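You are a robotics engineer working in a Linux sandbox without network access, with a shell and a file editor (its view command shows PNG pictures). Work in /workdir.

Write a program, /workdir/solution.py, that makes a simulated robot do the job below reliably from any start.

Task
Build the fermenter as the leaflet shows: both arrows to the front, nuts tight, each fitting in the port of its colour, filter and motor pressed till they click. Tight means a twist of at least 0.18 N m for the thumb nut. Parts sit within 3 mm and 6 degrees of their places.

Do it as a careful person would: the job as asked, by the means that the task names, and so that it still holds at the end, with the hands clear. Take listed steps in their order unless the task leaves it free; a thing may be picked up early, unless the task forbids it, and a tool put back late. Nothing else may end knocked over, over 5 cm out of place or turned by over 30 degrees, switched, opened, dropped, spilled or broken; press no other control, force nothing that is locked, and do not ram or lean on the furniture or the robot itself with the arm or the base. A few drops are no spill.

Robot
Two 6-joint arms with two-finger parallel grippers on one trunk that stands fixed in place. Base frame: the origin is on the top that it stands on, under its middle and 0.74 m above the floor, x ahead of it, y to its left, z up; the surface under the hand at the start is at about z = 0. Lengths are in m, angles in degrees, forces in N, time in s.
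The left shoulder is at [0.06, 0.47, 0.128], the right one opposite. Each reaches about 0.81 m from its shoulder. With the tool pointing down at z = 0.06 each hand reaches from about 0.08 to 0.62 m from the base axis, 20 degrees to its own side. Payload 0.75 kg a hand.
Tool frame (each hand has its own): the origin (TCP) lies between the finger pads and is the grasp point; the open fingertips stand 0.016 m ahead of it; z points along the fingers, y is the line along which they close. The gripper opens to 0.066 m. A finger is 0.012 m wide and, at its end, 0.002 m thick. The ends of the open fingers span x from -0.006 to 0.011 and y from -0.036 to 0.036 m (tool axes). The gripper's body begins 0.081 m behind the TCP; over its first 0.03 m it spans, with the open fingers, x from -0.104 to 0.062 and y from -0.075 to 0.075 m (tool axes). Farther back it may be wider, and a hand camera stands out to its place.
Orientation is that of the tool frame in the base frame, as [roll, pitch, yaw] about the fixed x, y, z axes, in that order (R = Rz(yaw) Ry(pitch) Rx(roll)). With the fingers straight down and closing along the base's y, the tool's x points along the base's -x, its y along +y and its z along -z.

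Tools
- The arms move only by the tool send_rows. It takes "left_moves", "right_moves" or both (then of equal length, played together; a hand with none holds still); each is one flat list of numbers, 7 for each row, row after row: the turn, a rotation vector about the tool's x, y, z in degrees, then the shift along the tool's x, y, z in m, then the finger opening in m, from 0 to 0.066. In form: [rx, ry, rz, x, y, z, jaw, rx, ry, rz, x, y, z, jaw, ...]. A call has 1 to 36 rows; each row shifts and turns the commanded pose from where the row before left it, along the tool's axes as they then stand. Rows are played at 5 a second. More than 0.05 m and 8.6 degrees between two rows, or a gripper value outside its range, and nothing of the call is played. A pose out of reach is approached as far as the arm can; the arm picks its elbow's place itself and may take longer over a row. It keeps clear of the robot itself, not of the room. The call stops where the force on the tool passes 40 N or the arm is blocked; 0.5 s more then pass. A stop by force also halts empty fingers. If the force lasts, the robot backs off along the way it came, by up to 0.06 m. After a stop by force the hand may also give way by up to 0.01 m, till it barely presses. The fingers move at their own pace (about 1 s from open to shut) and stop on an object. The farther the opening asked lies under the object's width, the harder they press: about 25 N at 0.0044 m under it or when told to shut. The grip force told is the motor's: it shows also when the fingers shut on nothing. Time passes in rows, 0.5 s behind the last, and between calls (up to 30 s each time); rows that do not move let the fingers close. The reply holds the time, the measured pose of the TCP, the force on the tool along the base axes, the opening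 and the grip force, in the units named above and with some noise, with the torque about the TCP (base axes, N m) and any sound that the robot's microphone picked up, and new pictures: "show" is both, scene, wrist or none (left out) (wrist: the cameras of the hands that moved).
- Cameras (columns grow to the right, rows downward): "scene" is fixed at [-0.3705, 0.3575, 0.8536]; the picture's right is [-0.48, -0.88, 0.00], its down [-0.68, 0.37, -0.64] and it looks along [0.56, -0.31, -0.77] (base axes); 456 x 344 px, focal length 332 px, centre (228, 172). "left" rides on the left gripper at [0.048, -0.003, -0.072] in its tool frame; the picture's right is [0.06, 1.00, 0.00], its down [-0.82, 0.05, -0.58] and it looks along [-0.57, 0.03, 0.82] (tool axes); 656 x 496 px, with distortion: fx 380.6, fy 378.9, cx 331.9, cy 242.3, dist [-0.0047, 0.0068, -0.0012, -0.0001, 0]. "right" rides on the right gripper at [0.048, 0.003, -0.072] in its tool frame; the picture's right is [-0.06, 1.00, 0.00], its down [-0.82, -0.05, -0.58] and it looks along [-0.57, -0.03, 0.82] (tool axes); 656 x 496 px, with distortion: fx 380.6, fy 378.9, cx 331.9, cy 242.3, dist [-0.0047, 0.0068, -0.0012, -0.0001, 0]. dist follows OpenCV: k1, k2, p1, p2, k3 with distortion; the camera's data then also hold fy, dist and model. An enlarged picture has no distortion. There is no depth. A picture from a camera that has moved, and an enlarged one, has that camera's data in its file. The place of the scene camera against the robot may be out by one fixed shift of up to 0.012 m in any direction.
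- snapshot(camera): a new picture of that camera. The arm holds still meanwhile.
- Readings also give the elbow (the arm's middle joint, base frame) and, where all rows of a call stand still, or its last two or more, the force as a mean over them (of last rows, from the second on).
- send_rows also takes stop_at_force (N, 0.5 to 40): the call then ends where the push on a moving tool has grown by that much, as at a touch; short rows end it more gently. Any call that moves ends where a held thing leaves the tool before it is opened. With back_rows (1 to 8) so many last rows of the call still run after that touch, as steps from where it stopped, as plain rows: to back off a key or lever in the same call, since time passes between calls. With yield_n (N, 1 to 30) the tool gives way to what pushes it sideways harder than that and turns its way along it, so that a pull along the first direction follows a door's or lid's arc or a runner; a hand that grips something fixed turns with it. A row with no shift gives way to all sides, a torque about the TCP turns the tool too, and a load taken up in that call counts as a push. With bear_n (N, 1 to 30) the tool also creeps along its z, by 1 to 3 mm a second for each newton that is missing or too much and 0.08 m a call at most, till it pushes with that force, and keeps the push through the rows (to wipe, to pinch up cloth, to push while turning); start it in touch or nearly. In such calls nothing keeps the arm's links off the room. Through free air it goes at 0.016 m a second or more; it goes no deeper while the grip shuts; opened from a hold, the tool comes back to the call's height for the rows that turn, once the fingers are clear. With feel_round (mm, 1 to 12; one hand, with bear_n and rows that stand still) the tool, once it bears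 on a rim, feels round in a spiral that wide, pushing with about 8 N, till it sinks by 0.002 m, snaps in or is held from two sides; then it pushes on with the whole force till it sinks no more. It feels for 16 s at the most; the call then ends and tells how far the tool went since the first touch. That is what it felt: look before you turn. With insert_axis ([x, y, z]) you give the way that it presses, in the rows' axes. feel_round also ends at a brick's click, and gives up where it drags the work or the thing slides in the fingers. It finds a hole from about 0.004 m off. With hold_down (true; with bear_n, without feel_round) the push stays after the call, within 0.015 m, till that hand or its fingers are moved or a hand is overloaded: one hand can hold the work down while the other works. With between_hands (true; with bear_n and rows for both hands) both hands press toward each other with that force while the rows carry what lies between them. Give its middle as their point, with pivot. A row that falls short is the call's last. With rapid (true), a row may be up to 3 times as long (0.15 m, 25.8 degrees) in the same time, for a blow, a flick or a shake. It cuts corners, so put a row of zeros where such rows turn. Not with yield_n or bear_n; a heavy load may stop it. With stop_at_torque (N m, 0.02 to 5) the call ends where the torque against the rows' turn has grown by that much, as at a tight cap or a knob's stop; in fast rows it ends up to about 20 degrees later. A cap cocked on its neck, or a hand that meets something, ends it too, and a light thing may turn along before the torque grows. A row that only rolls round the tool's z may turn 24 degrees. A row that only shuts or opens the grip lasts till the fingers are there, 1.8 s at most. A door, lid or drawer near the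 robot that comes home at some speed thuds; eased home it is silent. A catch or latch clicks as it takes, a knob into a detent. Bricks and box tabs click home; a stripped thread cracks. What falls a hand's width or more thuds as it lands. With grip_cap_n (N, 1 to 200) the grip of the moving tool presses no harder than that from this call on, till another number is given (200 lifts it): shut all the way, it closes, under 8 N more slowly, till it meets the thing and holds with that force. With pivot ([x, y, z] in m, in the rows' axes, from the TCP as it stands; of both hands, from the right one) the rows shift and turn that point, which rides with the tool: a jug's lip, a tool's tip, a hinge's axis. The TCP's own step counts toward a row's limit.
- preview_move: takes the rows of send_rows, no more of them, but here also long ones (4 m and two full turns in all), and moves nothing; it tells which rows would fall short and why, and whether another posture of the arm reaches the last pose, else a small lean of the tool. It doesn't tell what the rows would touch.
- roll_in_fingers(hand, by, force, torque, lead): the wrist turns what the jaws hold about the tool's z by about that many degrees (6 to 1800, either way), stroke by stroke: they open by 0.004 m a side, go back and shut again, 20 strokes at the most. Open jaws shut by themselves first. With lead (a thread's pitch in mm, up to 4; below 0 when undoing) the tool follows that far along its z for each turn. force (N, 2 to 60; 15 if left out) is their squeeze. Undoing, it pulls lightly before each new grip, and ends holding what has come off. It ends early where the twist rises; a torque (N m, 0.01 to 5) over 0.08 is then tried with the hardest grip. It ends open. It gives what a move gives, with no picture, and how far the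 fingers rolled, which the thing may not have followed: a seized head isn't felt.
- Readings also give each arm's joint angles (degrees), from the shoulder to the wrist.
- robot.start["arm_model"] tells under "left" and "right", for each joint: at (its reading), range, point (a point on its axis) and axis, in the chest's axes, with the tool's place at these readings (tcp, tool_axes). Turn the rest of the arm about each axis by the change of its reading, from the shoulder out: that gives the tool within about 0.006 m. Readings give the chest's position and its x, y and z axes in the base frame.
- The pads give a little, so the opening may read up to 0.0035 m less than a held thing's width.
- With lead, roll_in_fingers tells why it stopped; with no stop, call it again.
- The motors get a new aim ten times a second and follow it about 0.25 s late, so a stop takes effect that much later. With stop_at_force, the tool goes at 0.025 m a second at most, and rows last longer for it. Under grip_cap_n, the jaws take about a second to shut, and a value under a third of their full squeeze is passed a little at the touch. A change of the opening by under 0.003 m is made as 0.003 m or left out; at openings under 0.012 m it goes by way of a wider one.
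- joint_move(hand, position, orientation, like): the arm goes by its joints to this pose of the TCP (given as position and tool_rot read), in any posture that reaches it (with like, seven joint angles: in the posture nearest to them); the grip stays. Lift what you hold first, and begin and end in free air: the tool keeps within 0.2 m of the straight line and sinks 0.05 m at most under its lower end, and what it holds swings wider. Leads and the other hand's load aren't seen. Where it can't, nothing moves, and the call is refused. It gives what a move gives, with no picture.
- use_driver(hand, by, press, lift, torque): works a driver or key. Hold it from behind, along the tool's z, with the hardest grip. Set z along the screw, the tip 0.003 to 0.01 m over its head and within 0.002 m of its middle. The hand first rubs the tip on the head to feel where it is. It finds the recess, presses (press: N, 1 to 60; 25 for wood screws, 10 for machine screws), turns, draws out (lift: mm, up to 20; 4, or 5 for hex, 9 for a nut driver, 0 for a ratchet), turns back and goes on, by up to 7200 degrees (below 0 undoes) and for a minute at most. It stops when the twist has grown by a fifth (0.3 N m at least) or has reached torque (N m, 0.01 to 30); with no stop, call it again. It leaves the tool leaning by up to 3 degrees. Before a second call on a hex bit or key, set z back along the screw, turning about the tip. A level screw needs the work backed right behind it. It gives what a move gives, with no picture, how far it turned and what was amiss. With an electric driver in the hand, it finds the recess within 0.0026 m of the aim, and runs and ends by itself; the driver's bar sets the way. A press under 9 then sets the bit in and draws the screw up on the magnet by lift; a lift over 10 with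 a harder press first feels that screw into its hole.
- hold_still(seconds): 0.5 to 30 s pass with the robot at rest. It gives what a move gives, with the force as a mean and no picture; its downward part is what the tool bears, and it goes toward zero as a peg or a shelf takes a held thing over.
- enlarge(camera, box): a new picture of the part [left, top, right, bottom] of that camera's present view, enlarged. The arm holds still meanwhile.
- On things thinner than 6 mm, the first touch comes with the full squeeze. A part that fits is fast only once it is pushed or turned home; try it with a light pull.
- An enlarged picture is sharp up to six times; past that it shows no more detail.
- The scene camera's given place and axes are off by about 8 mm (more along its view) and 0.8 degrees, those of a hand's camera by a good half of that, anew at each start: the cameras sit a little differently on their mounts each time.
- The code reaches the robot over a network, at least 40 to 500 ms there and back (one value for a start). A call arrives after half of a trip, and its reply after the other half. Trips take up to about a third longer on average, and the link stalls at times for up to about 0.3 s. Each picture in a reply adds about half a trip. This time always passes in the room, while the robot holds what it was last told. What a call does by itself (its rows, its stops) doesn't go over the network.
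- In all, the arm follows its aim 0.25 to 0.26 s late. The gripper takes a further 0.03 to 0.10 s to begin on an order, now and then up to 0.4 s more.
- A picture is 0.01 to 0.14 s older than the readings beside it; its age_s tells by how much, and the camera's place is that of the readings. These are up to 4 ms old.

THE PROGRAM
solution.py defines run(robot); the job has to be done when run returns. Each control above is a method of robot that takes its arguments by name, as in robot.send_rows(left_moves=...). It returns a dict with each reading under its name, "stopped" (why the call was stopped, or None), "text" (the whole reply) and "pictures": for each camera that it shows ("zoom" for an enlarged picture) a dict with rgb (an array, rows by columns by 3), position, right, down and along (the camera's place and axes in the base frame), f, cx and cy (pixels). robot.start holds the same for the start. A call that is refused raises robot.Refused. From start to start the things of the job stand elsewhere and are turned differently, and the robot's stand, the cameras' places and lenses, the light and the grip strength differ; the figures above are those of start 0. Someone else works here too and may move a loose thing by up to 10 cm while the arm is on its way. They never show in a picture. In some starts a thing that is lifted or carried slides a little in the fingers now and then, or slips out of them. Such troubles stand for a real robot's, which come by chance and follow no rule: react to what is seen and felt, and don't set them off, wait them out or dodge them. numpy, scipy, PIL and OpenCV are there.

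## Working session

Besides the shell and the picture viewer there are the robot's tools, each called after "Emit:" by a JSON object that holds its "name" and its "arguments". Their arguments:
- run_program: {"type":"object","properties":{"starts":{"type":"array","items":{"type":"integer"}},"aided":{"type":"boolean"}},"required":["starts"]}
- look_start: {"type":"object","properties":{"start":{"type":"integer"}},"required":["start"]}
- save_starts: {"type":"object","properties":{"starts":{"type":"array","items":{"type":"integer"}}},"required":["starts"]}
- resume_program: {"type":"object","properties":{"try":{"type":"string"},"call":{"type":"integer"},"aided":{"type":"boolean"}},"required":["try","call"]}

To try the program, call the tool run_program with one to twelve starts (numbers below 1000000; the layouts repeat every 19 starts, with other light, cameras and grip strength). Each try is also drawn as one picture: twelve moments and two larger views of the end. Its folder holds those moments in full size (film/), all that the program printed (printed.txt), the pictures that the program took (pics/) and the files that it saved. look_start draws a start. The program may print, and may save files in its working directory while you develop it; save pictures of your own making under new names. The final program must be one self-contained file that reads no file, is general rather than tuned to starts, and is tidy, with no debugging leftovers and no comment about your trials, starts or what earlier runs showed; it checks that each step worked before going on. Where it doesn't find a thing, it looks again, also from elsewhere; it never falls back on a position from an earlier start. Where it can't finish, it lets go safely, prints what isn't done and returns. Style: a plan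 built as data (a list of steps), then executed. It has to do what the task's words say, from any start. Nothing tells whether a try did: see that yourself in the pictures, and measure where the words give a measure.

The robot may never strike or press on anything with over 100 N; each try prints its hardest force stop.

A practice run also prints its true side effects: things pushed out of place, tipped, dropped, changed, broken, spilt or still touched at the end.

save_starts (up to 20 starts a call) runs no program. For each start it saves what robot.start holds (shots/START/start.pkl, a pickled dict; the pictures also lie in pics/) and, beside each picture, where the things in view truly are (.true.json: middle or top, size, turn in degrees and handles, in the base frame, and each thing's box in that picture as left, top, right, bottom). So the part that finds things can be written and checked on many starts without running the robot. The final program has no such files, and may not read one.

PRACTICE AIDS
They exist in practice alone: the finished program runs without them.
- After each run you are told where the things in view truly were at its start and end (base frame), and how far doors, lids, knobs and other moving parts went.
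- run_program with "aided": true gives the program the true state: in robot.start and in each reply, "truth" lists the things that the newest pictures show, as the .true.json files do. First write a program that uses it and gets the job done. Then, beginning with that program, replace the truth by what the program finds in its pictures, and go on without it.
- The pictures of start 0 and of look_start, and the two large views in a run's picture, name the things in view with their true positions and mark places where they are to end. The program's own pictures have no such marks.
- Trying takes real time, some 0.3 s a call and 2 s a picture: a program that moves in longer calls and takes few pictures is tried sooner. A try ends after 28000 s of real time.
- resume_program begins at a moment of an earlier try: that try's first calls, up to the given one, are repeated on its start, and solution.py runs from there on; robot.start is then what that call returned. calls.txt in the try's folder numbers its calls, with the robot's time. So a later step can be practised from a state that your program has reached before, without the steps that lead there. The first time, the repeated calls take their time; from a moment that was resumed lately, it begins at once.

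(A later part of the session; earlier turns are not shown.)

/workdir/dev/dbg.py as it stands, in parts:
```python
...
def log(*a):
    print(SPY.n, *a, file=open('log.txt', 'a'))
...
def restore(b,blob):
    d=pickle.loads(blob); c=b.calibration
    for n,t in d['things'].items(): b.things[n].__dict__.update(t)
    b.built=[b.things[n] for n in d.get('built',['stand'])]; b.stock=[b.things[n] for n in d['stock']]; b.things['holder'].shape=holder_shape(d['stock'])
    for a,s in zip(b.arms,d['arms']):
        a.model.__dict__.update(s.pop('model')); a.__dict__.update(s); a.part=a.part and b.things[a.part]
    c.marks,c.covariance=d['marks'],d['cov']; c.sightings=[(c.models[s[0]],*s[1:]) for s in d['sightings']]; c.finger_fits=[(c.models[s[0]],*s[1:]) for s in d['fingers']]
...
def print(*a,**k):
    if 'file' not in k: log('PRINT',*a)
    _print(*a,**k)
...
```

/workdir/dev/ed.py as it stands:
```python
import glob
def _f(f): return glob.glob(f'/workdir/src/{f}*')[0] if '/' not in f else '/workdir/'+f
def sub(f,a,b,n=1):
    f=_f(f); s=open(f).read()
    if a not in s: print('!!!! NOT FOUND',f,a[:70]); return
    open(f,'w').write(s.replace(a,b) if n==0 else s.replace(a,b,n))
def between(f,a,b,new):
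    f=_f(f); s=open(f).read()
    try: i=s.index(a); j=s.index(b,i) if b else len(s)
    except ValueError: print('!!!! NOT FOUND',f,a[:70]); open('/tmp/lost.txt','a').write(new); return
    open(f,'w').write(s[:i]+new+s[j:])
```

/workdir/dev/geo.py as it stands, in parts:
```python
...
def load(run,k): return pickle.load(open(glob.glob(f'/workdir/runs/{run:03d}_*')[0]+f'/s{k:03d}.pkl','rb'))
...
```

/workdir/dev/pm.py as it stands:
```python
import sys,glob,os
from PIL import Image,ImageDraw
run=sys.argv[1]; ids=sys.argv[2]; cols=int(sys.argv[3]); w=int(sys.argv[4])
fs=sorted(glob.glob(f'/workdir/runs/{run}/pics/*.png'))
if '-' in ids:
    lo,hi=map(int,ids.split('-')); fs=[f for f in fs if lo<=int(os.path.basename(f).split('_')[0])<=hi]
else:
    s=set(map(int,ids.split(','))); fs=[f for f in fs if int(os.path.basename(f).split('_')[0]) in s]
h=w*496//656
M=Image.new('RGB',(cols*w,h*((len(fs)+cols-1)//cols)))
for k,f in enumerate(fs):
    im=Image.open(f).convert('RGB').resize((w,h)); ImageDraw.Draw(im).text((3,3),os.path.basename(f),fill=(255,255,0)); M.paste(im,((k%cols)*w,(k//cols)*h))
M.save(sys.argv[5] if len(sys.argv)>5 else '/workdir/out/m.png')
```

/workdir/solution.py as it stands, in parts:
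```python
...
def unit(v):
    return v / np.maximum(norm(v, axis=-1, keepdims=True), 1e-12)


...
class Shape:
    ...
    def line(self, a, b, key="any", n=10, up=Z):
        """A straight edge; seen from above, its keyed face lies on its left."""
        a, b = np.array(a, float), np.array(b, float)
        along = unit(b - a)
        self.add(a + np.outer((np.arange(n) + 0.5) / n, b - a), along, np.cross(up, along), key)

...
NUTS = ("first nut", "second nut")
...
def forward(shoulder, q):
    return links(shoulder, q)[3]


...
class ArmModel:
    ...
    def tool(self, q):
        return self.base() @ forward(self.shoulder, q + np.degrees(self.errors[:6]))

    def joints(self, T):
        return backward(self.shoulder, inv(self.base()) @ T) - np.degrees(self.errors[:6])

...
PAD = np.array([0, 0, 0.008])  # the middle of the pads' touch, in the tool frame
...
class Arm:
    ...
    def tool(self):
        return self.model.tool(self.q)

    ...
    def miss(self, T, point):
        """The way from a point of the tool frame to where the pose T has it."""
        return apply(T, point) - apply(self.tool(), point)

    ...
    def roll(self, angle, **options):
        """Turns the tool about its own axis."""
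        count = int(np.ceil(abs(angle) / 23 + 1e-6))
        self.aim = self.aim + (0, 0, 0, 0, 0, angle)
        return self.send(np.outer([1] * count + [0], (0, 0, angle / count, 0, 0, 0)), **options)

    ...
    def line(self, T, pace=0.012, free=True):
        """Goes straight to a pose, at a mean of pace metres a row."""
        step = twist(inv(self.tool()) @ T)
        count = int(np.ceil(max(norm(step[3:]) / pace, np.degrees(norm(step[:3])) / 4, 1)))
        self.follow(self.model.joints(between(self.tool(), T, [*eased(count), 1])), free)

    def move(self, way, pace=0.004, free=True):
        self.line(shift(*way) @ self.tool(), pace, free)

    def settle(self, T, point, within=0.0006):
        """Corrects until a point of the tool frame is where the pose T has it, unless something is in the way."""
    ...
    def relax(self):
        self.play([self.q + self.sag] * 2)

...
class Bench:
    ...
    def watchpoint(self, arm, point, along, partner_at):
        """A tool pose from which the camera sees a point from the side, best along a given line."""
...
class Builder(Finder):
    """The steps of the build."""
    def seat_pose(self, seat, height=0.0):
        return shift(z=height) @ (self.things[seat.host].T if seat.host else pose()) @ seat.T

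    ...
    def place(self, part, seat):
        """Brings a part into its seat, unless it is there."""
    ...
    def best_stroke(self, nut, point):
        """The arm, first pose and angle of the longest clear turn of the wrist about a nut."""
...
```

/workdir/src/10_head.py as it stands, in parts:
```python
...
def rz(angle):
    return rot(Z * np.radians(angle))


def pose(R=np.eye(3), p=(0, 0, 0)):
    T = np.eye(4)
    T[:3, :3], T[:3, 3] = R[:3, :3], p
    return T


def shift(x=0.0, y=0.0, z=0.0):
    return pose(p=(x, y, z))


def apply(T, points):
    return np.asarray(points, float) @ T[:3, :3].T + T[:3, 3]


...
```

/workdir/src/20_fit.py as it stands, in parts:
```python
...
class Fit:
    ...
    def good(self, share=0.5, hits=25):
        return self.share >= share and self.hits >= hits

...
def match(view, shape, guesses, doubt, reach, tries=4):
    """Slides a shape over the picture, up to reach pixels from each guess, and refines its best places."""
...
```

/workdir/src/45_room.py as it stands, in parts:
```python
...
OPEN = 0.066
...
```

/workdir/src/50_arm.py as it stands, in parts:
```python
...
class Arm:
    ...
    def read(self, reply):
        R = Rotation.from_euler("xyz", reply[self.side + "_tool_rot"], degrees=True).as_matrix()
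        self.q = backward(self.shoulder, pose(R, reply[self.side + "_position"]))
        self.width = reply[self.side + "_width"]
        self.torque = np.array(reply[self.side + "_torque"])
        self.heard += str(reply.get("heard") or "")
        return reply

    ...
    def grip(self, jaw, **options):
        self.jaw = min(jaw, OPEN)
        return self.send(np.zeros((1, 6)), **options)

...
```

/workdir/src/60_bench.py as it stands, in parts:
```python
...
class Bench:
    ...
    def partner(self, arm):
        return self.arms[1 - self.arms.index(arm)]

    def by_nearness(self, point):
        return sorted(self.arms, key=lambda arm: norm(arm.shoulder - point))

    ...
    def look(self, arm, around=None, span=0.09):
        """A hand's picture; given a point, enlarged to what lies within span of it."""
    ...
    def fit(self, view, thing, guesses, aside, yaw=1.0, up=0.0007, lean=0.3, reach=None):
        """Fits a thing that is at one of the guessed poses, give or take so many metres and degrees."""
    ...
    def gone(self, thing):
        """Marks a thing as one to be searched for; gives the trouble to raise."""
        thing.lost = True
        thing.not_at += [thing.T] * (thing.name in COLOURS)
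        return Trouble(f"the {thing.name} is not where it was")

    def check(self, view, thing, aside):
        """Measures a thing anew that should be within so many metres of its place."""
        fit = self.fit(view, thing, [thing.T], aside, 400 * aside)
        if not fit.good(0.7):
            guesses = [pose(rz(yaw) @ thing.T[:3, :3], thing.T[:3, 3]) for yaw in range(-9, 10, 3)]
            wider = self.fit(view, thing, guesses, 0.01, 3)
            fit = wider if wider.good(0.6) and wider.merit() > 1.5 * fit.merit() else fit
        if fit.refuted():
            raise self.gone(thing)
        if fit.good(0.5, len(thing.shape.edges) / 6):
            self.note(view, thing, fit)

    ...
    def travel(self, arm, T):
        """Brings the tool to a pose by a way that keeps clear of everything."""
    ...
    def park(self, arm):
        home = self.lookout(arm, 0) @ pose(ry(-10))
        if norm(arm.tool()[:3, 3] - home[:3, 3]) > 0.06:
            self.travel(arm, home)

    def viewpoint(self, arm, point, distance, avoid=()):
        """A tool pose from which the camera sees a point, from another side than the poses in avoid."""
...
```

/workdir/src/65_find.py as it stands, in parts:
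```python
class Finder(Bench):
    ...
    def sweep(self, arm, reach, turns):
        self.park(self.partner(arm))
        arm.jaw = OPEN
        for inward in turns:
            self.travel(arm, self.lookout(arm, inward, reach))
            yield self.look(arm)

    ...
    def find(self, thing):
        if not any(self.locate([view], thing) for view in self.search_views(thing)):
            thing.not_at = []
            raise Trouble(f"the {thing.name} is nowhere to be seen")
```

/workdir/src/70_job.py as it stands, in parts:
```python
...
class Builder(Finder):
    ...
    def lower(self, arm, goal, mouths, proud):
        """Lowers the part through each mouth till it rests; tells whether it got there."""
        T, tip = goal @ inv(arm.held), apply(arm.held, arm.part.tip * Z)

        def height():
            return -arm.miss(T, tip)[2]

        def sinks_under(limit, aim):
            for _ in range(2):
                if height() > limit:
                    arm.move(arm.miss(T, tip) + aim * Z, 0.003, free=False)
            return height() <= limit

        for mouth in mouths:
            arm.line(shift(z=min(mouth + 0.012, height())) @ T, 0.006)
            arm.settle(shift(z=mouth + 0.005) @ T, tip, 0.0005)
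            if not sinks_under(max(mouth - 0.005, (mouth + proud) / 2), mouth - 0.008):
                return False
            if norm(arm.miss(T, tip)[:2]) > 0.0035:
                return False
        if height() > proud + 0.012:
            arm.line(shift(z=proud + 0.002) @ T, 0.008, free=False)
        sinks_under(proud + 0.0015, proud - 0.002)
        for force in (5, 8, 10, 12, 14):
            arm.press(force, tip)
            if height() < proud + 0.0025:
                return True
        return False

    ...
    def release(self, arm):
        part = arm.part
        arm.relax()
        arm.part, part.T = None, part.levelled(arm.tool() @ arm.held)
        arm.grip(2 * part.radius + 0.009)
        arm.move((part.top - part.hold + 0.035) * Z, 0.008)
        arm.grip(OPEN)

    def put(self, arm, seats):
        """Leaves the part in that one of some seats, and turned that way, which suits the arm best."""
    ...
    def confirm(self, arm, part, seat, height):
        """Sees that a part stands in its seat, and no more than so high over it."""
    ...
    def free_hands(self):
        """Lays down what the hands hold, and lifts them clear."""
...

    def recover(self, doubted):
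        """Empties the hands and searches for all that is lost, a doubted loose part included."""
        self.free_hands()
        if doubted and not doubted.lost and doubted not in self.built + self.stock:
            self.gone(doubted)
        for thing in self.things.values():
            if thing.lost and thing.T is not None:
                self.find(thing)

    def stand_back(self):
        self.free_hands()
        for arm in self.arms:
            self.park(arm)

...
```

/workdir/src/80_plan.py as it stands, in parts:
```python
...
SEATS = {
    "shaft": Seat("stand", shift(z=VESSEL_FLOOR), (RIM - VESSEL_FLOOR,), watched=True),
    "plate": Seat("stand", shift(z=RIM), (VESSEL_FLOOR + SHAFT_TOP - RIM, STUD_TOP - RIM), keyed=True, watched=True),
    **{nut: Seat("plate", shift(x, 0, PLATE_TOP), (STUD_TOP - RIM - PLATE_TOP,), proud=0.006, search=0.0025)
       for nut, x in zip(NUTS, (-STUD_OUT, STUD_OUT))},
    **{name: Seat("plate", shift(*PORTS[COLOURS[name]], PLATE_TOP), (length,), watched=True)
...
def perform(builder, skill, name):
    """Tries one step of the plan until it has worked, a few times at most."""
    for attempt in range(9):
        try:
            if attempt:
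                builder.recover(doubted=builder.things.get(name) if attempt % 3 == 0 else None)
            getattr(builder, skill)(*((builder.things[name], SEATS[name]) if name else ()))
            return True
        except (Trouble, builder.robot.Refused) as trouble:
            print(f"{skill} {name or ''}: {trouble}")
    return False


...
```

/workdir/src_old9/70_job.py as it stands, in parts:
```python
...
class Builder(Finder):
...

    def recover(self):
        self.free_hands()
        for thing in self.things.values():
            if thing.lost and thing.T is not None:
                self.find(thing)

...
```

View /workdir/out/m.png

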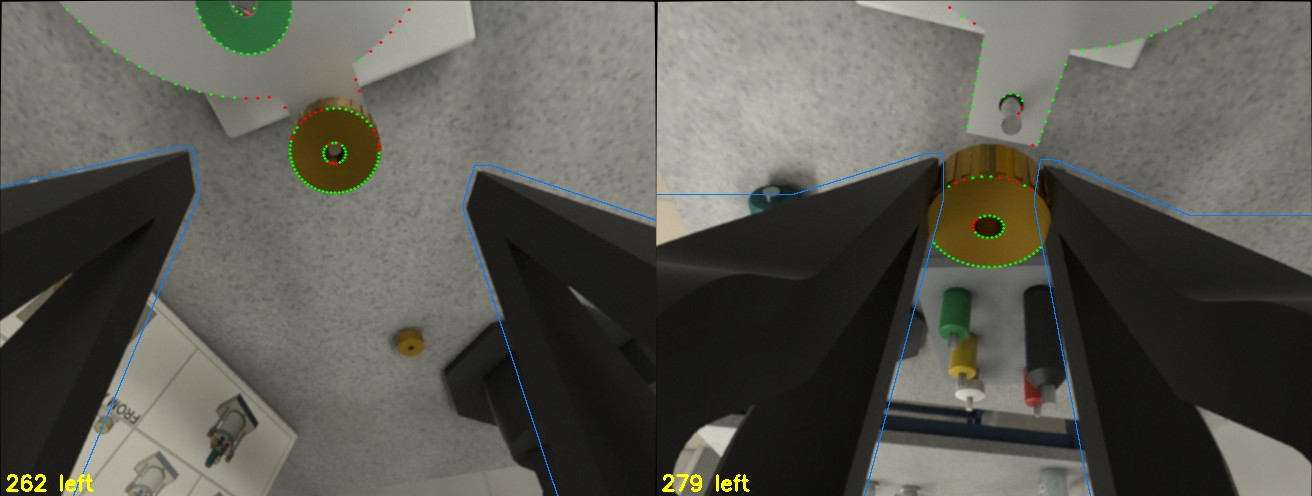

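```bash
cd /workdir && cat > dev/s6.py <<'EOF'
import glob,re,numpy as np,collections
S=collections.defaultdict(list)
for f in sorted(glob.glob('/workdir/runs/0[345]*/log.txt')):
    run=f.split('/')[-2]
    if run<'034': continue
    calls={l.split()[0]:l.split()[1] for l in open(f[:-7]+'calls.log')}
    step=None; rows={}
    for l in open(f):
        m=re.match(r'\d+ STEP (.*) t=',l)
        if m: step=m[1]
        m=re.match(r'(\d+) +fit (.) (plate|stand) (\d+)/(\d+).* yaw(\S+) d \[(.*?)\] ERR\[(.*?)\] true\[(.*?)\]',l)
        if m and calls.get(m[1])=='snapshot' and (m[3]=='stand' or float(m[9].split(',')[2])>0.15):
            rows[m[1]]=(step,m[2],m[3],int(m[4]),int(m[5]),np.array(m[8].split(),float),run,m[1])
    rows=list(rows.values())
    for r in rows:
        ref=[x[5] for x in rows if x[1]==r[1] and x[2]==r[2] and x[3]>120]
        S[r[0],r[2]].append((r[3],r[4],np.linalg.norm((r[5]-np.median(ref,0))[:2]) if ref else np.nan,r[6],r[7]))
for k,v in S.items():
    A=np.array([x[:3] for x in v]); few=A[:,0]<76; sh=A[:,0]/np.maximum(A[:,1],1); ok=few&(sh>=0.7)&(A[:,0]>=25)
    print(k,len(A),'few',few.sum(),'of them good',ok.sum(),'err full',np.nanpercentile(A[~few,2],[50,95,100]).round(1),'err partial',np.nanpercentile(A[ok,2],[50,95,100]).round(1) if ok.any() else '', [f'{int(a[0])}/{int(a[1])}' for a in A[few&~ok]][::max(1,(few&~ok).sum()//8)])
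EOF
python dev/s6.py
```

```text
('place shaft', 'stand') 111 few 86 of them good 31 err full [0.  0.1 0.8] err partial [0.2 0.3 0.3] ['9/49', '7/8', '3/10', '0/0', '0/0', '16/33', '22/25', '3/20', '0/0', '9/12']
('place plate', 'stand') 90 few 90 of them good 0 err full nan err partial  ['0/0', '0/0', '0/0', '0/0', '0/0', '0/0', '0/0', '0/0', '0/0']
('place first nut', 'plate') 161 few 0 of them good 0 err full [0.2 0.5 0.9] err partial  []
('tighten first nut', 'plate') 128 few 25 of them good 25 err full [0.2 0.6 1.2] err partial [0.4 1.  1.2] []
('place second nut', 'plate') 262 few 155 of them good 143 err full [0.4 1.1 1.5] err partial [0.6 1.  1.3] ['1/8', '0/0', '17/18', '0/0', '24/31', '0/0', '19/20', '19/20', '20/21', '23/24', '0/0', '18/20']
('tighten second nut', 'plate') 122 few 0 of them good 0 err full [0.3 0.8 1.4] err partial  []
('place red', 'plate') 61 few 3 of them good 1 err full [0.2 0.5 0.8] err partial [0.3 0.3 0.3] ['4/8', '1/16']
('place blue', 'plate') 55 few 0 of them good 0 err full [0.1 0.4 0.5] err partial  []
('place yellow', 'plate') 60 few 2 of them good 2 err full [0.2 0.3 0.5] err partial [0.5 0.5 0.5] []
('place green', 'plate') 56 few 15 of them good 11 err full [0.2 0.5 0.8] err partial [0.3 0.7 0.8] ['17/19', '0/0', '9/27', '11/14']
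('place condenser', 'plate') 53 few 1 of them good 1 err full [0.1 0.5 1.1] err partial [0.4 0.4 0.4] []
('place filter', 'plate') 59 few 15 of them good 15 err full [0.2 0.4 0.5] err partial [0.3 0.7 1. ] []
('place motor', 'plate') 50 few 18 of them good 2 err full [0.2 0.9 1.3] err partial [0.4 0.4 0.4] ['0/0', '14/16', '0/0', '20/34', '0/0', '37/56', '0/0', '23/36']
('click motor', 'plate') 2 few 0 of them good 0 err full [0.3 0.4 0.4] err partial  []
numpy/lib/_nanfunctions_impl.py:1616: RuntimeWarning: Mean of empty slice
  return np.nanmean(a, axis, out=out, keepdims=keepdims)
```

```bash
cd /workdir && cat > /tmp/e.py <<'EOF'
exec(open('/workdir/dev/ed.py').read())
sub('60','''        if fit.good(0.5, len(thing.shape.edges) / 6):''','''        if fit.good(0.75) or fit.good(0.5, len(thing.shape.edges) / 6):''')
sub('70','''    def recover(self, doubted):
        """Empties the hands and searches for all that is lost, a doubted loose part included."""
        self.free_hands()
        if doubted and not doubted.lost and doubted not in self.built + self.stock:
            self.gone(doubted)
''','''    def recover(self):
        """Empties the hands and searches for all that is lost."""
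        self.free_hands()
''')
sub('70','''    def stand_back(self):''','''    def reconsider(self, part, seat):
        """Doubts where a part and its host were thought to be, and looks for both anew."""
        arm, host = self.by_nearness(part.T[:3, 3])[0], self.things[seat.host]
        self.park(self.partner(arm))
        arm.jaw = OPEN
        self.travel(arm, self.viewpoint(arm, apply(host.T, host.top * Z), 0.24))
        self.check(self.look(arm), host, 0.003)
        if part not in self.built + self.stock:
            self.gone(part)
            self.find(part)

    def stand_back(self):''')
sub('70','''        arm.grip(OPEN)
        self.confirm(arm, nut, seat,''','''        arm.grip(OPEN)
        self.travel(arm, overview)
        self.confirm(arm, nut, seat,''')
sub('70','''        arm.jaw = OPEN
        self.travel(arm, shift(z=0.035) @ T @ pose(rz(angle / 2)))
''','''        arm.jaw, overview = OPEN, shift(z=0.035) @ T @ pose(rz(angle / 2))
        self.travel(arm, overview)
''')
between('80','    for attempt in range(9):','            return True','''    work = (builder.things[name], SEATS[name]) if name else ()
    for attempt in range(9):
        try:
            if attempt:
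                builder.recover()
                if work and attempt % 3 == 0:
                    builder.reconsider(*work)
            getattr(builder, skill)(*work)
''')
EOF
python /tmp/e.py; sed -n '/STEP tighten second nut/,/STEP place red/p' runs/054_start211/log.txt | cut -c1-150 | awk '!/roll 3 / || NR%3==0' | head -70; grep STEP runs/054_start211/log.txt | tr '\n' ';'; ls runs/051_start211/pics | grep -v json | tr '\n' ' '
```

```text
273 STEP tighten second nut t=561 real=997
277   fit r plate 252/290 p[164.3 -45.4 138.4] ax[-0.1  0.2] yaw-88.5 d [-0.2  0.   0.4] ERR[-4.7  1.7  0.4] true[0.169, -0.047, 0.155] y-89 t0
282   roll 300 q5 152.7 tq 0.00 [1 4 0] 0.0244 lag 0.7 nut -8.0 [-6.  3. -2.] plate [0.169, -0.047, 0.155] -89.0
288   roll 300 q5 152.9 tq 0.06 [-1  0  2] 0.026 lag 0.5 nut 53.0 [-5.  2. -2.] plate [0.169, -0.047, 0.155] -89.0
296   roll 300 q5 153.0 tq 0.09 [0 0 0] 0.0244 lag 0.4 nut 127.0 [-5.  3. -0.] plate [0.169, -0.047, 0.155] -89.0
303   roll 300 q5 152.5 tq 0.02 [2 8 0] 0.026 lag 0.7 nut -172.0 [-5.  2. -1.] plate [0.169, -0.047, 0.155] -89.0
310   roll 300 q5 152.9 tq 0.04 [-1 -4  0] 0.0244 lag 0.5 nut -98.0 [-5.  4.  1.] plate [0.169, -0.047, 0.155] -89.0
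319   roll 300 q5 152.8 tq 0.03 [ 4  9 -1] 0.0263 lag 0.5 nut -38.0 [-6.  3.  3.] plate [0.169, -0.047, 0.155] -89.0
326   !! right ['stopped in row 10 (right hand): the torque grew by the amount asked; the commanded pose is now the measured one']
326   roll 300 q5 45.5 tq -0.10 [1 4 0] 0.0244 lag 0.0 nut 145.0 [-6.  1.  2.] plate [0.169, -0.047, 0.155] -89.0
334   closed 0.025 32.9
335   roll 3 q5 -143.8 tq 0.08 [ 0 -2  1] 0.0244 lag 1.1 nut 147.0 [-5.  2.  3.] plate [0.169, -0.047, 0.155] -89.0
338   roll 3 q5 -135.2 tq 0.10 [ 0 -4  1] 0.0241 lag 1.5 nut 142.0 [-5.  2.  3.] plate [0.169, -0.047, 0.155] -89.0
341   roll 3 q5 -126.6 tq 0.09 [ 0 -2  3] 0.0241 lag 1.9 nut 134.0 [-5.  2.  3.] plate [0.169, -0.047, 0.155] -89.0
344   roll 3 q5 -117.6 tq 0.17 [-1 -2  2] 0.0241 lag 1.9 nut 125.0 [-5.  2.  3.] plate [0.169, -0.047, 0.155] -89.0
347   roll 3 q5 -108.7 tq 0.14 [-1 -2 -1] 0.0241 lag 2.0 nut 117.0 [-5.  2.  2.] plate [0.169, -0.047, 0.155] -89.0
350   roll 3 q5 -99.6 tq 0.15 [1 1 6] 0.0241 lag 1.9 nut 108.0 [-5.  2.  2.] plate [0.169, -0.047, 0.155] -89.0
357   closed 0.0252 33.0
360   roll 3 q5 -138.4 tq 0.15 [-1 -4  0] 0.0242 lag 1.6 nut 100.0 [-4.  2.  2.] plate [0.169, -0.047, 0.155] -89.0
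363   roll 3 q5 -129.8 tq 0.14 [-1 -5  0] 0.0241 lag 2.0 nut 92.0 [-5.  2.  1.] plate [0.169, -0.047, 0.155] -89.0
366   roll 3 q5 -120.4 tq 0.13 [ 0 -2  0] 0.0241 lag 1.7 nut 83.0 [-4.  2.  1.] plate [0.169, -0.047, 0.155] -89.0
369   roll 3 q5 -111.5 tq 0.18 [ 0 -2  0] 0.0241 lag 1.7 nut 75.0 [-4.  2.  1.] plate [0.169, -0.047, 0.155] -89.0
372   roll 3 q5 -102.7 tq 0.15 [-2 -6  0] 0.0241 lag 1.9 nut 66.0 [-4.  2.  1.] plate [0.169, -0.047, 0.155] -89.0
375   roll 3 q5 -93.8 tq 0.22 [-2 -5  0] 0.0241 lag 2.0 nut 57.0 [-4.  2.  1.] plate [0.169, -0.047, 0.155] -89.0
380   closed 0.025 33.2
382   roll 3 q5 -141.6 tq 0.10 [1 3 0] 0.0242 lag 1.4 nut 57.0 [-4.  3.  1.] plate [0.169, -0.047, 0.155] -89.0
385   roll 3 q5 -132.7 tq 0.10 [5 8 0] 0.0241 lag 1.5 nut 50.0 [-5.  2.  1.] plate [0.169, -0.047, 0.155] -89.0
388   roll 3 q5 -124.0 tq 0.13 [2 4 1] 0.0241 lag 1.8 nut 42.0 [-5.  2.  1.] plate [0.169, -0.047, 0.155] -89.0
391   roll 3 q5 -115.1 tq 0.13 [2 7 0] 0.0241 lag 1.9 nut 33.0 [-5.  2.  1.] plate [0.169, -0.047, 0.155] -89.0
394   roll 3 q5 -106.3 tq 0.14 [ 1  0 -3] 0.0241 lag 2.1 nut 24.0 [-5.  2.  1.] plate [0.169, -0.047, 0.155] -89.0
397   roll 3 q5 -97.1 tq 0.18 [ 0  0 -3] 0.0241 lag 1.9 nut 15.0 [-5.  2.  1.] plate [0.169, -0.047, 0.155] -89.0
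403   closed 0.0247 33.4
404   roll 3 q5 -143.9 tq -0.01 [ 0 -4 -5] 0.0243 lag 0.9 nut 14.0 [-5.  2.  1.] plate [0.169, -0.047, 0.155] -89.0
407   roll 3 q5 -135.4 tq 0.04 [2 0 0] 0.0241 lag 1.4 nut 8.0 [-5.  2.  1.] plate [0.169, -0.047, 0.155] -89.0
410   roll 3 q5 -126.6 tq 0.14 [ 0 -4 -4] 0.0241 lag 1.6 nut 0.0 [-5.  1.  1.] plate [0.169, -0.047, 0.155] -89.0
413   roll 3 q5 -118.2 tq 0.18 [2 7 1] 0.0241 lag 2.2 nut -8.0 [-5.  2.  1.] plate [0.168, -0.047, 0.155] -89.0
416   roll 3 q5 -108.8 tq 0.14 [0 0 0] 0.0241 lag 1.8 nut -17.0 [-5.  2.  1.] plate [0.168, -0.047, 0.155] -89.0
419   roll 3 q5 -100.3 tq 0.21 [0 4 0] 0.0241 lag 2.3 nut -26.0 [-5.  2.  1.] plate [0.168, -0.047, 0.155] -89.0
425   closed 0.0244 32.8
426   roll 3 q5 -144.8 tq 0.12 [ 1  6 -1] 0.0242 lag 1.6 nut -29.0 [-6.  1.  1.] plate [0.168, -0.047, 0.155] -89.0
429   roll 3 q5 -136.7 tq 0.20 [ 2  6 -1] 0.0241 lag 2.5 nut -35.0 [-6.  1.  1.] plate [0.168, -0.047, 0.155] -89.0
432   roll 3 q5 -127.7 tq 0.26 [2 8 1] 0.0241 lag 2.5 nut -43.0 [-6.  1.  1.] plate [0.168, -0.047, 0.155] -89.0
435   roll 3 q5 -118.8 tq 0.21 [ 1  7 -1] 0.0241 lag 2.6 nut -52.0 [-6.  1.  1.] plate [0.168, -0.047, 0.155] -89.0
438   roll 3 q5 -110.1 tq 0.25 [3 6 1] 0.0241 lag 2.9 nut -61.0 [-6.  2.  1.] plate [0.168, -0.047, 0.155] -89.0
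441   roll 3 q5 -101.0 tq 0.31 [ 3 10  0] 0.0241 lag 2.8 nut -69.0 [-6.  2.  1.] plate [0.168, -0.047, 0.155] -89.0
448   closed 0.0244 33.5
451   roll 3 q5 -139.4 tq 0.38 [2 6 0] 0.0241 lag 2.8 nut -76.0 [-5.  2.  4.] plate [0.168, -0.047, 0.155] -90.0
454   roll 3 q5 -130.5 tq 0.34 [2 5 0] 0.0241 lag 2.9 nut -84.0 [-5.  2.  4.] plate [0.168, -0.047, 0.155] -90.0
457   roll 3 q5 -122.0 tq 0.35 [2 6 0] 0.0241 lag 3.4 nut -92.0 [-5.  2.  4.] plate [0.168, -0.047, 0.155] -90.0
463   fit r plate 196/205 p[163.4 -45.2 138.7] ax[-0.2 -0. ] yaw-89.2 d [-0.9  0.2  0.3] ERR[-4.7  1.8  0.7] true[0.168, -0.047, 0.155] y-90 t0
463   fit r second nut 50/78 p[ 165.8 -123.9  147.8] ax[0.1 0.1] yaw-89.2 d [ 1.3 -0.7  1.1] ERR[-4.2  2.1  1.4] true[0.17, -0.126, 0.155] y-95 t0
463 STEP place red t=852 real=1627
0 STEP survey None t=0 real=0;35 STEP place shaft t=115 real=281;64 STEP place plate t=173 real=357;100 STEP place first nut t=248 real=471;143 STEP tighten first nut t=324 real=593;248 STEP place second nut t=510 real=925;273 STEP tighten second nut t=561 real=997;463 STEP place red t=852 real=1627;498 STEP place blue t=922 real=1724;527 STEP place yellow t=985 real=1817;556 STEP place green t=1044 real=1902;581 STEP place condenser t=1104 real=1995;612 STEP place filter t=1164 real=2074;642 STEP click filter t=1222 real=2151;655 STEP place motor t=1255 real=2206;708 STEP click motor t=1382 real=2365;726 STEP stand_back None t=1422 real=2421;000_left.png 000_right.png 000_scene.png 003_left.png 006_left.png 008_left.png 011_left.png 015_right.png 017_right.png 020_right.png 022_right.png 025_right.png 028_right.png 031_right.png 034_right.png 039_left.png 042_left.png 044_left.png 047_left.png 050_left.png 052_left.png 063_left.png 064_zoom.png 077_zoom.png 081_left.png 083_left.png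 092_left.png 093_zoom.png 1006_zoom.png 1022_zoom.png 1026_right.png 1030_right.png 1032_right.png 1034_right.png 1041_right.png 1049_right.png 1053_right.png 1055_right.png 1057_right.png 1068_right.png 1069_zoom.png 1084_zoom.png 1098_zoom.png 115_zoom.png 119_left.png 121_left.png 123_left.png 131_left.png 143_left.png 145_left.png 247_left.png 249_left.png 251_left.png 253_left.png 262_left.png 270_left.png 281_left.png 286_right.png 675_right.png 679_right.png 837_right.png 840_right.png 842_right.png 850_right.png 851_zoom.png 862_zoom.png 863_right.png 867_right.png 869_right.png 884_right.png 885_zoom.png 896_zoom.png 899_right.png 902_right.png 910_right.png 911_zoom.png 924_zoom.png 925_right.png 928_right.png 930_right.png 937_right.png 938_zoom.png 949_zoom.png 952_right.png 954_right.png 962_right.png 963_zoom.png 979_zoom.png 982_right.png 984_right.png 993_right.png 994_zoom.png 
```

```bash
cd /workdir && cat > dev/s7.py <<'EOF'
"""how each nut ran down: total turn, and the turn over which the twist rose"""
import glob,re,sys,numpy as np
for f in sorted(glob.glob('/workdir/runs/0[3-9]*/log.txt')):
    run=f.split('/')[-2]
    if run<sys.argv[1]: continue
    for blk in open(f).read().split(' STEP ')[1:]:
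        if not blk.startswith('tighten'): continue
        R=[(float(m[1]),float(m[2]),float(m[3]),float(m[4])) for m in re.finditer(r'roll (\S+) q5 (\S+) tq (\S+) .* nut (\S+)',blk)]
        e=re.findall(r'fit (.) \w+ nut .*true(\[.*?\]) y\S+ t(\d+)',blk)
        if not R or not e: continue
        tot=R[0][0]; H=[]
        for a,b in zip(R,R[1:]):
            exp=3 if b[0]==3 else min(b[0],b[1]+150); d=(a[3]-b[3]-exp+180)%360-180+exp; tot+=d
            if b[0]==3: H.append((tot,b[2]))
        H=np.array(H)
        if not len(H): continue
        at=lambda back: f'{np.max(H[np.abs(tot-back-H[:,0])<8,1]):5.2f}' if (np.abs(tot-back-H[:,0])<8).any() else '    -'
        print(run[:3],run.split('start')[1].rjust(3),blk[8],e[-1][0],int(tot),' '.join(at(x) for x in (200,120,60,30,15,0)),eval(e[-1][1])[2],'t',e[-1][2])
EOF
python dev/s7.py 039 | paste - - 
```

```text
039  76 f l 2229     -     -     -     -  0.29  0.42 0.154 t 0	039  76 s r 2149     -  0.20  0.24  0.28  0.34  0.38 0.155 t 0
039  77 f l 2227     -     -     -  0.08  0.32  0.53 0.154 t 0	039  77 s r 2157     -  0.18  0.25  0.25  0.37  0.37 0.155 t 0
039  78 f l 2248     -     -     -     -  0.25  0.40 0.154 t 0	039  78 s r 2153     -     -     -  0.30  0.36  0.37 0.155 t 0
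039  79 f l 2231     -     -     -     -  0.22  0.39 0.154 t 0	039  79 s r 2174     -  0.18  0.22  0.30  0.31  0.42 0.155 t 0
039  80 f l 2232     -     -     -     -  0.27  0.43 0.154 t 0	039  80 s r 2150     -     -  0.25  0.29  0.34  0.39 0.155 t 0
039  81 f l 2246     -     -     -     -  0.29  0.38 0.154 t 0	039  81 s r 2172     -     -  0.18  0.32  0.37  0.39 0.155 t 0
039  82 f l 2249     -     -     -     -  0.26  0.44 0.154 t 0	039  82 s r 2168     -     -  0.22  0.31  0.33  0.38 0.155 t 0
039  83 f l 2284     -     -     -     -  0.18  0.43 0.154 t 0	039  83 s r 2143     -  0.19  0.23  0.29  0.36  0.39 0.155 t 0
039  84 f l 2243     -     -     -     -  0.31  0.43 0.154 t 0	039  84 s r 2165     -     -     -  0.26  0.36  0.40 0.155 t 0
039  85 f l 2243     -     -     -     -  0.27  0.45 0.154 t 0	039  85 s r 2447  0.15  0.18  0.25  0.29  0.35  0.39 0.155 t 0
039  86 f l 2225     -     -     -     -  0.27  0.38 0.154 t 0	039  86 s r 2139     -  0.15  0.21  0.27  0.34  0.38 0.155 t 0
039  88 f l 2229     -     -     -     -  0.24  0.38 0.154 t 0	039  88 s r 2146     -  0.18  0.23  0.32  0.36  0.43 0.155 t 0
042 100 f l 2237     -     -     -     -     -  0.43 0.154 t 0	042 100 s r 2174     -  0.18  0.25  0.32  0.34  0.39 0.155 t 0
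042 107 f l 2260     -     -     -     -  0.30  0.42 0.154 t 0	042 107 s r 2147     -     -  0.25  0.34  0.36  0.37 0.155 t 0
042 112 f l 2265     -     -     -     -  0.21  0.42 0.154 t 0	042 112 s r 2156     -  0.16  0.29  0.30  0.34  0.41 0.155 t 0
042 115 f l 2231     -     -     -     -  0.26  0.45 0.154 t 0	042 115 s r 2157     -     -     -  0.31  0.33  0.39 0.155 t 0
042 119 f l 2222     -     -     -     -  0.21  0.50 0.154 t 0	042 119 s r 2149     -  0.18  0.22  0.31  0.35  0.39 0.155 t 0
042 121 f l 2242     -     -     -     -  0.29  0.39 0.154 t 0	042 121 s r 2170  0.16  0.21  0.25  0.29  0.33  0.42 0.155 t 0
042 130 f l 2235     -     -     -     -  0.31  0.45 0.154 t 0	042 130 s r 2163     -  0.14  0.28  0.27  0.37  0.42 0.155 t 0
042 131 f l 2249     -     -     -  0.17  0.36  0.40 0.154 t 0	042 131 s r 2218     -     -  0.19  0.33  0.34  0.39 0.155 t 0
042 132 f l 2229     -     -     -     -  0.23  0.40 0.154 t 0	042 132 s r 2150  0.12  0.19  0.22  0.30  0.39  0.37 0.155 t 0
042 133 f l 2246     -     -     -     -  0.25  0.48 0.154 t 0	042 133 s r 2212     -     -     -  0.33  0.36  0.39 0.155 t 0
042 138 f l 2241     -     -     -     -  0.22  0.37 0.154 t 0	042 138 s r 2362     -     -  0.29  0.34  0.33  0.41 0.155 t 0
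042 141 f l 2243     -     -     -     -  0.23  0.39 0.154 t 0	042 141 s r 2163     -     -  0.23  0.31  0.34  0.37 0.155 t 0
045   0 s r 2253     -     -     -     -  0.21  0.43 0.154 t 0	045  11 f l 2229     -     -     -     -  0.27  0.45 0.154 t 0
045  11 s r 2171     -  0.18  0.24  0.29  0.33  0.41 0.155 t 0	045  14 f l 2228     -     -     -     -  0.26  0.44 0.154 t 0
045  14 s r 2154  0.11  0.18  0.27  0.37  0.34  0.39 0.155 t 0	045   3 f l 2228     -     -     -     -  0.28  0.44 0.154 t 0
045   3 s r 2181     -     -     -  0.34  0.32  0.40 0.155 t 0	045   5 f l 2244     -     -     -  0.12  0.25  0.40 0.154 t 0
045   5 s r 2137     -     -  0.18  0.31  0.35  0.37 0.155 t 0	045   7 s r 2238     -     -     -  0.05  0.25  0.41 0.154 t 0
046  15 f l 2231     -     -     -     -  0.24  0.42 0.154 t 0	046  18 s r 2229     -     -     -     -  0.23  0.43 0.154 t 0
046   2 f l 2227     -     -     -     -  0.35  0.45 0.154 t 0	046   2 s r 2159     -     -  0.25  0.29  0.37  0.40 0.155 t 0
046   8 f l 2227     -     -     -     -  0.25  0.43 0.154 t 0	047  15 f l 2233     -     -     -     -  0.27  0.39 0.154 t 0
047  15 s r 2406  0.13  0.22  0.25  0.29  0.31  0.40 0.155 t 0	047  18 f l 2247     -     -     -  0.15  0.28  0.38 0.154 t 0
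047  18 s r 2148     -     -  0.17  0.30  0.32  0.40 0.155 t 0	047   2 f l 2238     -     -     -     -  0.28  0.41 0.154 t 0
047   2 s r 2146     -     -  0.21  0.27  0.32  0.39 0.155 t 0	047   8 f l 2288     -     -     -     -  0.28  0.43 0.154 t 0
047   8 s r 2333     -  0.19  0.27  0.29  0.35  0.38 0.155 t 0	049 181 f l 2249     -     -     -  0.13  0.31  0.45 0.154 t 0
049 181 s r 2149     -  0.16  0.22  0.33  0.35  0.39 0.155 t 0	049 187 f l 2225     -     -     -     -     -  0.45 0.154 t 0
049 187 s r 2163     -  0.18  0.22  0.32  0.35  0.39 0.155 t 0	049 188 f l 2234     -     -     -     -  0.35  0.38 0.154 t 0
049 188 s r 2167     -     -  0.24  0.28  0.32  0.39 0.155 t 0	053 205 f l 2247     -     -     -     -  0.33  0.53 0.154 t 0
054 205 f l 2257     -     -     -  0.10  0.26  0.41 0.154 t 0	054 211 f l 2253     -     -     -  0.19  0.35  0.46 0.154 t 0
054 211 s r 2187  0.15  0.20  0.24  0.35  0.38  0.41 0.155 t 0	054 214 f l 2243     -     -     -     -  0.26  0.39 0.154 t 0
054 214 s r 2179     -  0.16  0.21  0.28  0.33  0.39 0.155 t 0	
```

```bash
cd /workdir && for r in 045_start0 045_start7 046_start18; do grep -E "STEP|PRINT" runs/$r/log.txt | cut -c1-70 | tr '\n' ';'; echo; done; python - <<'EOF'
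import pickle,glob
fs=sorted(glob.glob('/workdir/runs/054_start211/v/*.pkl'))
d=pickle.load(open([f for f in fs if '0463' in f][0],'rb'))
for t in d['pic']['truth']:
    if t['name'] in('thumb nut','head plate','fermenter stand'): print(t)
EOF
ls out | head -80; ls start0 start0/pics
```

```text
0 STEP survey None t=0 real=0;37 STEP place plate t=118 real=347;71 STEP setup first nut t=177 real=455;84 PRINT SET UP first nut;103 STEP place first nut t=252 real=570;106 PRINT place first nut: the first nut is not where it was;164 PRINT place first nut: the first nut is nowhere to be seen;220 PRINT place first nut: the first nut is nowhere to be seen;276 PRINT place first nut: the first nut is nowhere to be seen;332 PRINT place first nut: the first nut is nowhere to be seen;332 PRINT FAILED place first nut;332 STEP setup second nut t=904 real=1571;388 PRINT setup second nut: the second nut slipped from the fingers;458 PRINT setup second nut: the second nut slipped from the fingers;498 PRINT SET UP second nut;502 STEP place second nut t=1315 real=2173;546 STEP tighten second nut t=1424 real=2309;
0 STEP survey None t=0 real=0;37 STEP place plate t=122 real=330;96 STEP setup first nut t=233 real=521;108 PRINT SET UP first nut;127 STEP place first nut t=307 real=628;130 PRINT place first nut: the first nut is not where it was;188 PRINT place first nut: the first nut is nowhere to be seen;244 PRINT place first nut: the first nut is nowhere to be seen;300 PRINT place first nut: the first nut is nowhere to be seen;356 PRINT place first nut: the first nut is nowhere to be seen;356 PRINT FAILED place first nut;356 STEP setup second nut t=1019 real=1654;437 PRINT SET UP second nut;441 STEP place second nut t=1257 real=2009;487 STEP tighten second nut t=1394 real=2190;
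0 STEP survey None t=0 real=0;37 STEP place plate t=116 real=252;68 STEP setup first nut t=174 real=320;91 PRINT setup first nut: the left arm cannot reach where it should;101 PRINT setup first nut: the first nut slipped from the fingers;107 PRINT setup first nut: the first nut is not where it was;129 PRINT setup first nut: the first nut is not where it was;146 PRINT setup first nut: the first nut is not where it was;167 STEP place first nut t=522 real=739;170 PRINT place first nut: the first nut is not where it was;192 PRINT place first nut: the first nut is not where it was;208 PRINT place first nut: the first nut is not where it was;232 PRINT place first nut: the first nut is not where it was;256 PRINT place first nut: the first nut is not where it was;256 PRINT FAILED place first nut;258 STEP setup second nut t=816 real=1102;313 PRINT SET UP second nut;317 STEP place second nut t=954 real=1283;378 STEP tighten second nut t=1094 real=1484;
{'name': 'head plate', 'centre': [0.168, -0.047, 0.155], 'size': [0.18, 0.12, 0.034], 'yaw': -90.0, 'tilt': 0, 'foot_top_z': [0.138, 0.172]}
{'name': 'thumb nut', 'centre': [0.168, 0.03, 0.154], 'size': [0.027, 0.027, 0.017], 'yaw': -133.0, 'tilt': 0, 'foot_top_z': [0.146, 0.163]}
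{'name': 'thumb nut', 'centre': [0.17, -0.126, 0.155], 'size': [0.027, 0.027, 0.017], 'yaw': -95.0, 'tilt': 0, 'foot_top_z': [0.146, 0.163]}
{'name': 'fermenter stand', 'centre': [0.169, -0.048, 0.079], 'size': [0.19, 0.16, 0.159], 'yaw': -89.0, 'tilt': 0, 'foot_top_z': [0.0, 0.159]}
a.png
a.txt
b.png
b.txt
cands.pkl
fing.pkl
h1a.txt
h1b.txt
layouts.txt
m.png
m0.png
m1.png
m100.png
m2.png
obs.pkl
s1.log
z.png
start0:
pics

start0/pics:
000_left.json
000_left.png
000_right.json
000_right.png
000_scene.json
000_scene.png
```

```bash
cd /workdir && python dev/pm.py 051_start211 115,851,862,885 2 656; ls pics | head -30; ls runs | head -12; ls runs/002*/pics runs/003*/pics | grep -v json | tr '\n' ' '
```

```text
002_start14
003_start0
004_start14
005_start3
005_start5
005_start7
006_start0
006_start6
006_start9
007_start14
008_start14
009_start14ls: cannot access 'runs/002*/pics': No such file or directory
ls: cannot access 'runs/003*/pics': No such file or directory
```

View /workdir/out/m.png

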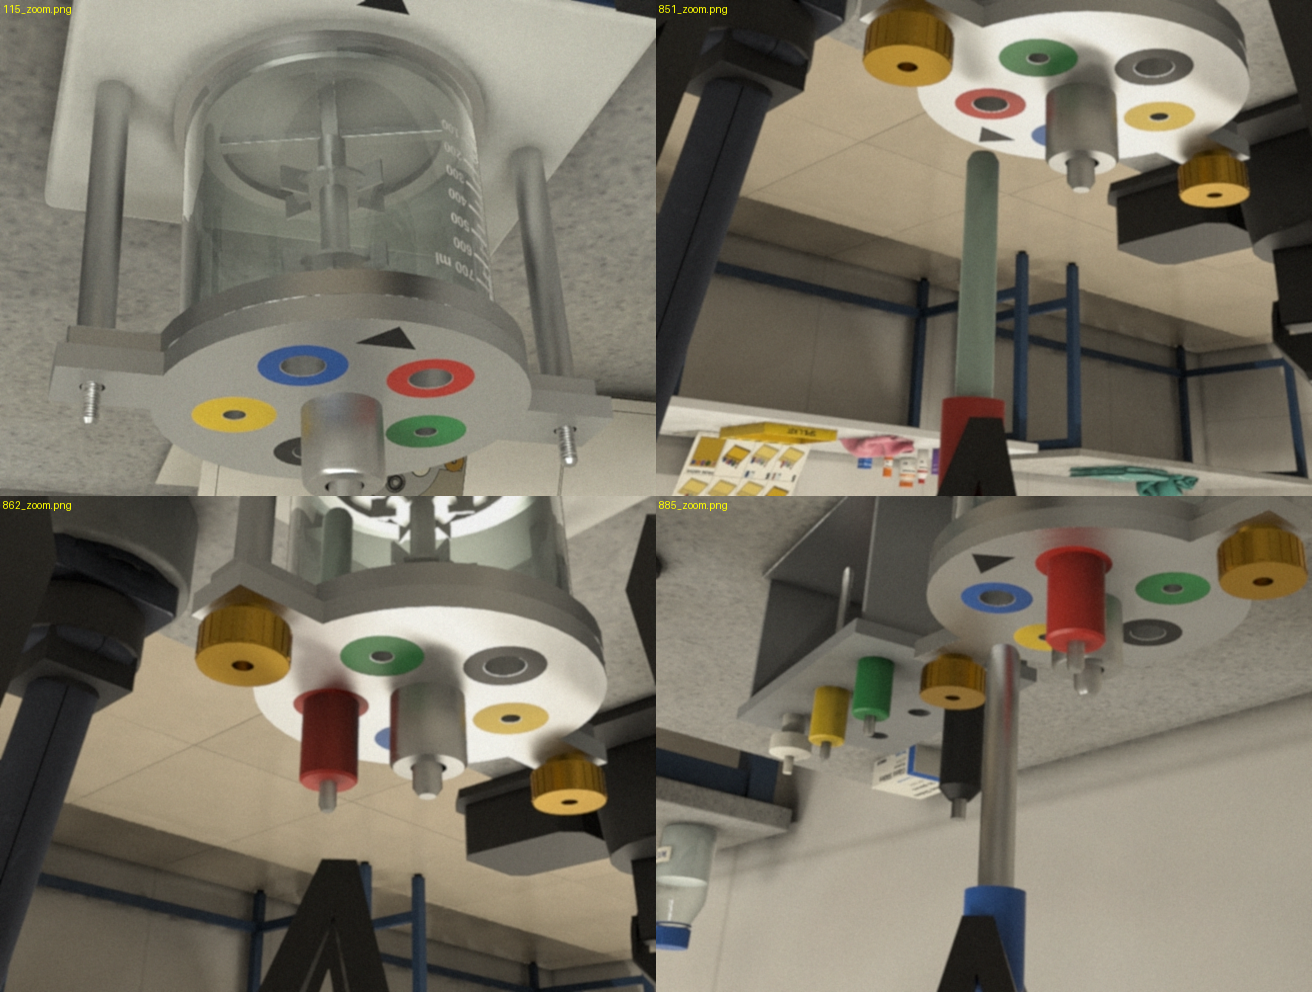

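```bash
cd /workdir && cat > dev/even.py <<'EOF'

TOTAL={n:0.0 for n in NUTS}; YAW={}
def true_yaw(b,nut):
    p=b.seat_pose(SEATS[nut.name])[:3,3]
    return min([t for t in SPY.last_truth if t['name']=='thumb nut'],key=lambda t:norm(p-t['centre']))['yaw']
def count(b,nut,exp):
    y=true_yaw(b,nut); TOTAL[nut.name]+=(YAW.get(nut.name,y)-y-exp+180)%360-180+exp; YAW[nut.name]=y; return TOTAL[nut.name]
def turn(self,name,total=1e9,torque=9):
    nut,seat=self.things[name],SEATS[name]
    arm, T, angle = self.best_stroke(nut, self.seat_pose(seat, nut.hold - 0.001)[:3, 3])
    self.park(self.partner(arm)); arm.jaw = OPEN
    self.travel(arm, shift(z=0.035) @ T @ pose(rz(angle / 2)))
    self.check(self.look(arm), self.things[seat.host], 0.001); count(self,nut,0)
    T = shift(*(self.seat_pose(seat)[:3, 3] - apply(T, PAD))[:2]) @ T
    arm.roll(-angle / 2); arm.jaw=0.038; done=False; out=[]
    for _ in range(14):
        fine=TOTAL[name]>1900
        grip = T @ shift(-0.0015, 0, 0.001) if fine else T
        arm.line(grip, 0.006); arm.settle(grip, PAD, 0.001); arm.grip(0, grip_cap_n=200 if fine else 15)
        if fine:
            tw=[0]
            for _ in range(16):
                arm.roll(5); tw.append(-arm.torque @ forward(arm.shoulder, arm.q)[:3, 2]); out.append(f'{count(self,nut,5):.0f}:{tw[-1]*100:.0f}')
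                done=TOTAL[name]>=total or np.mean(tw[-2:])>torque
                if done: break
        else:
            a=min(angle,1960-TOTAL[name]); arm.roll(a); out.append(f'{count(self,nut,a):.0f}'); done=TOTAL[name]>=total
        out.append('|')
        arm.relax(); arm.grip(0.038, grip_cap_n=200)
        if done: break
        arm.settle(shift(*arm.miss(T, PAD)) @ arm.tool(), PAD, 0.0025); arm.roll(arm.model.joints(T)[5] - arm.q[5])
    arm.move(0.04 * Z, 0.008); arm.grip(OPEN); log('TURN',name,' '.join(out))
def gaps(self,tag):
    for name,arm in zip(NUTS,self.arms):
        self.park(self.partner(arm)); p=self.seat_pose(SEATS[name],-0.006)[:3,3]; out=unit((p-self.things['plate'].T[:3,3])*(1,1,0))
        self.travel(arm,self.watchpoint(arm,p,out,[self.partner(arm).q])); v=self.look(arm,p,0.02); cv2.imwrite(f'gap_{tag}_{name[0]}.png',v.rgb[:,:,::-1])
def experiment(self):
    self.place(self.things['second nut'],SEATS['second nut'])
    turn(self,'first nut',1900); turn(self,'second nut',torque=0.12); gaps(self,'a')
    turn(self,'first nut',torque=0.36); gaps(self,'b'); turn(self,'second nut',torque=0.36); gaps(self,'c')
Builder.experiment=experiment
PLAN=[('experiment',None)]
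def perform(b,skill,name):
    n,blob=pickle.load(open(f'/workdir/runs/{RESUME[0]}/state/tighten_first nut.pkl','rb')); restore(b,blob); SPY.n=n
    b.experiment(); return True
RESUME=('054_start211',None)
EOF
cat src/*.py dev/dbg.py dev/even.py > solution.py; sed -n 141,145p runs/054_start211/calls.txt
```

```text
141 322.3 s send_rows
142 324.1 s send_rows
143 324.4 s snapshot
144 326.1 s send_rows
145 326.6 s snapshot
```

Emit:
{"name": "resume_program", "arguments": {"try": "054_start211", "call": 143, "aided": true}}

```text
start 211: the program ran to its end; ended at 338 s after 6 calls; force stops 0; side effects: none; picture: runs/055_start211/film.png
truly, at the start (base frame, m): stirrer shaft middle [0.214, 0.162, 0.073], turned 39.0 degrees; head plate middle [0.012, 0.25, 0.017], turned -62.0 degrees; acidity probe middle [0.29, -0.343, 0.082], turned -79.0 degrees; oxygen probe middle [0.28, -0.289, 0.082], turned -79.0 degrees; temperature probe middle [0.225, -0.3, 0.084], turned -79.0 degrees; air pipe middle [0.215, -0.245, 0.079], turned -79.0 degrees; condenser middle [0.27, -0.235, 0.131], turned -79.0 degrees; thumb nut middle [0.16, 0.282, 0.009], turned -53.0 degrees; thumb nut middle [0.218, 0.264, 0.009], turned 89.0 degrees; air filter middle [0.235, -0.354, 0.122], turned 101.0 degrees; stirrer motor middle [0.02, -0.248, 0.018], turned 19.0 degrees; probe holder middle [0.252, -0.294, 0.057], turned -79.0 degrees; reagent jar cap middle [0.548, 0.56, 0.098], turned -75.0 degrees; reagent jar middle [0.548, 0.56, 0.052], turned -75.0 degrees; leaflet middle [0.505, 0.167, 0.133], turned -90.0 degrees
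truly, at the end (base frame, m): stirrer shaft middle [0.168, -0.05, 0.109], turned 19.0 degrees; head plate middle [0.168, -0.049, 0.155], turned -90.0 degrees; acidity probe middle [0.29, -0.343, 0.082], turned -79.0 degrees; oxygen probe middle [0.28, -0.289, 0.082], turned -79.0 degrees; temperature probe middle [0.225, -0.3, 0.084], turned -79.0 degrees; air pipe middle [0.215, -0.245, 0.079], turned -79.0 degrees; condenser middle [0.27, -0.235, 0.131], turned -79.0 degrees; thumb nut middle [0.168, 0.028, 0.161], turned -61.0 degrees; thumb nut middle [0.235, 0.322, 0.009], turned 93.0 degrees; air filter middle [0.235, -0.354, 0.122], turned 101.0 degrees; stirrer motor middle [0.02, -0.248, 0.018], turned 19.0 degrees; leaflet middle [0.505, 0.167, 0.133], turned -90.0 degrees; fermenter stand middle [0.168, -0.05, 0.079], turned -90.0 degrees; probe holder middle [0.252, -0.294, 0.057], turned -79.0 degrees; reagent jar middle [0.548, 0.56, 0.052], turned -75.0 degrees
EXC
```

```bash
cd /workdir && tail -4 runs/055_start211/log.txt | cut -c1-200; sed -i "s/    self.place(self.things\['second nut'\],SEATS\['second nut'\])/    _perform(self,'place','second nut')/" dev/even.py; cat src/*.py dev/dbg.py dev/even.py > solution.py
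```

```text
<run_path>.Trouble: the second nut is not where it was

149 PRINT EXC
149 END t=338 real=15
```

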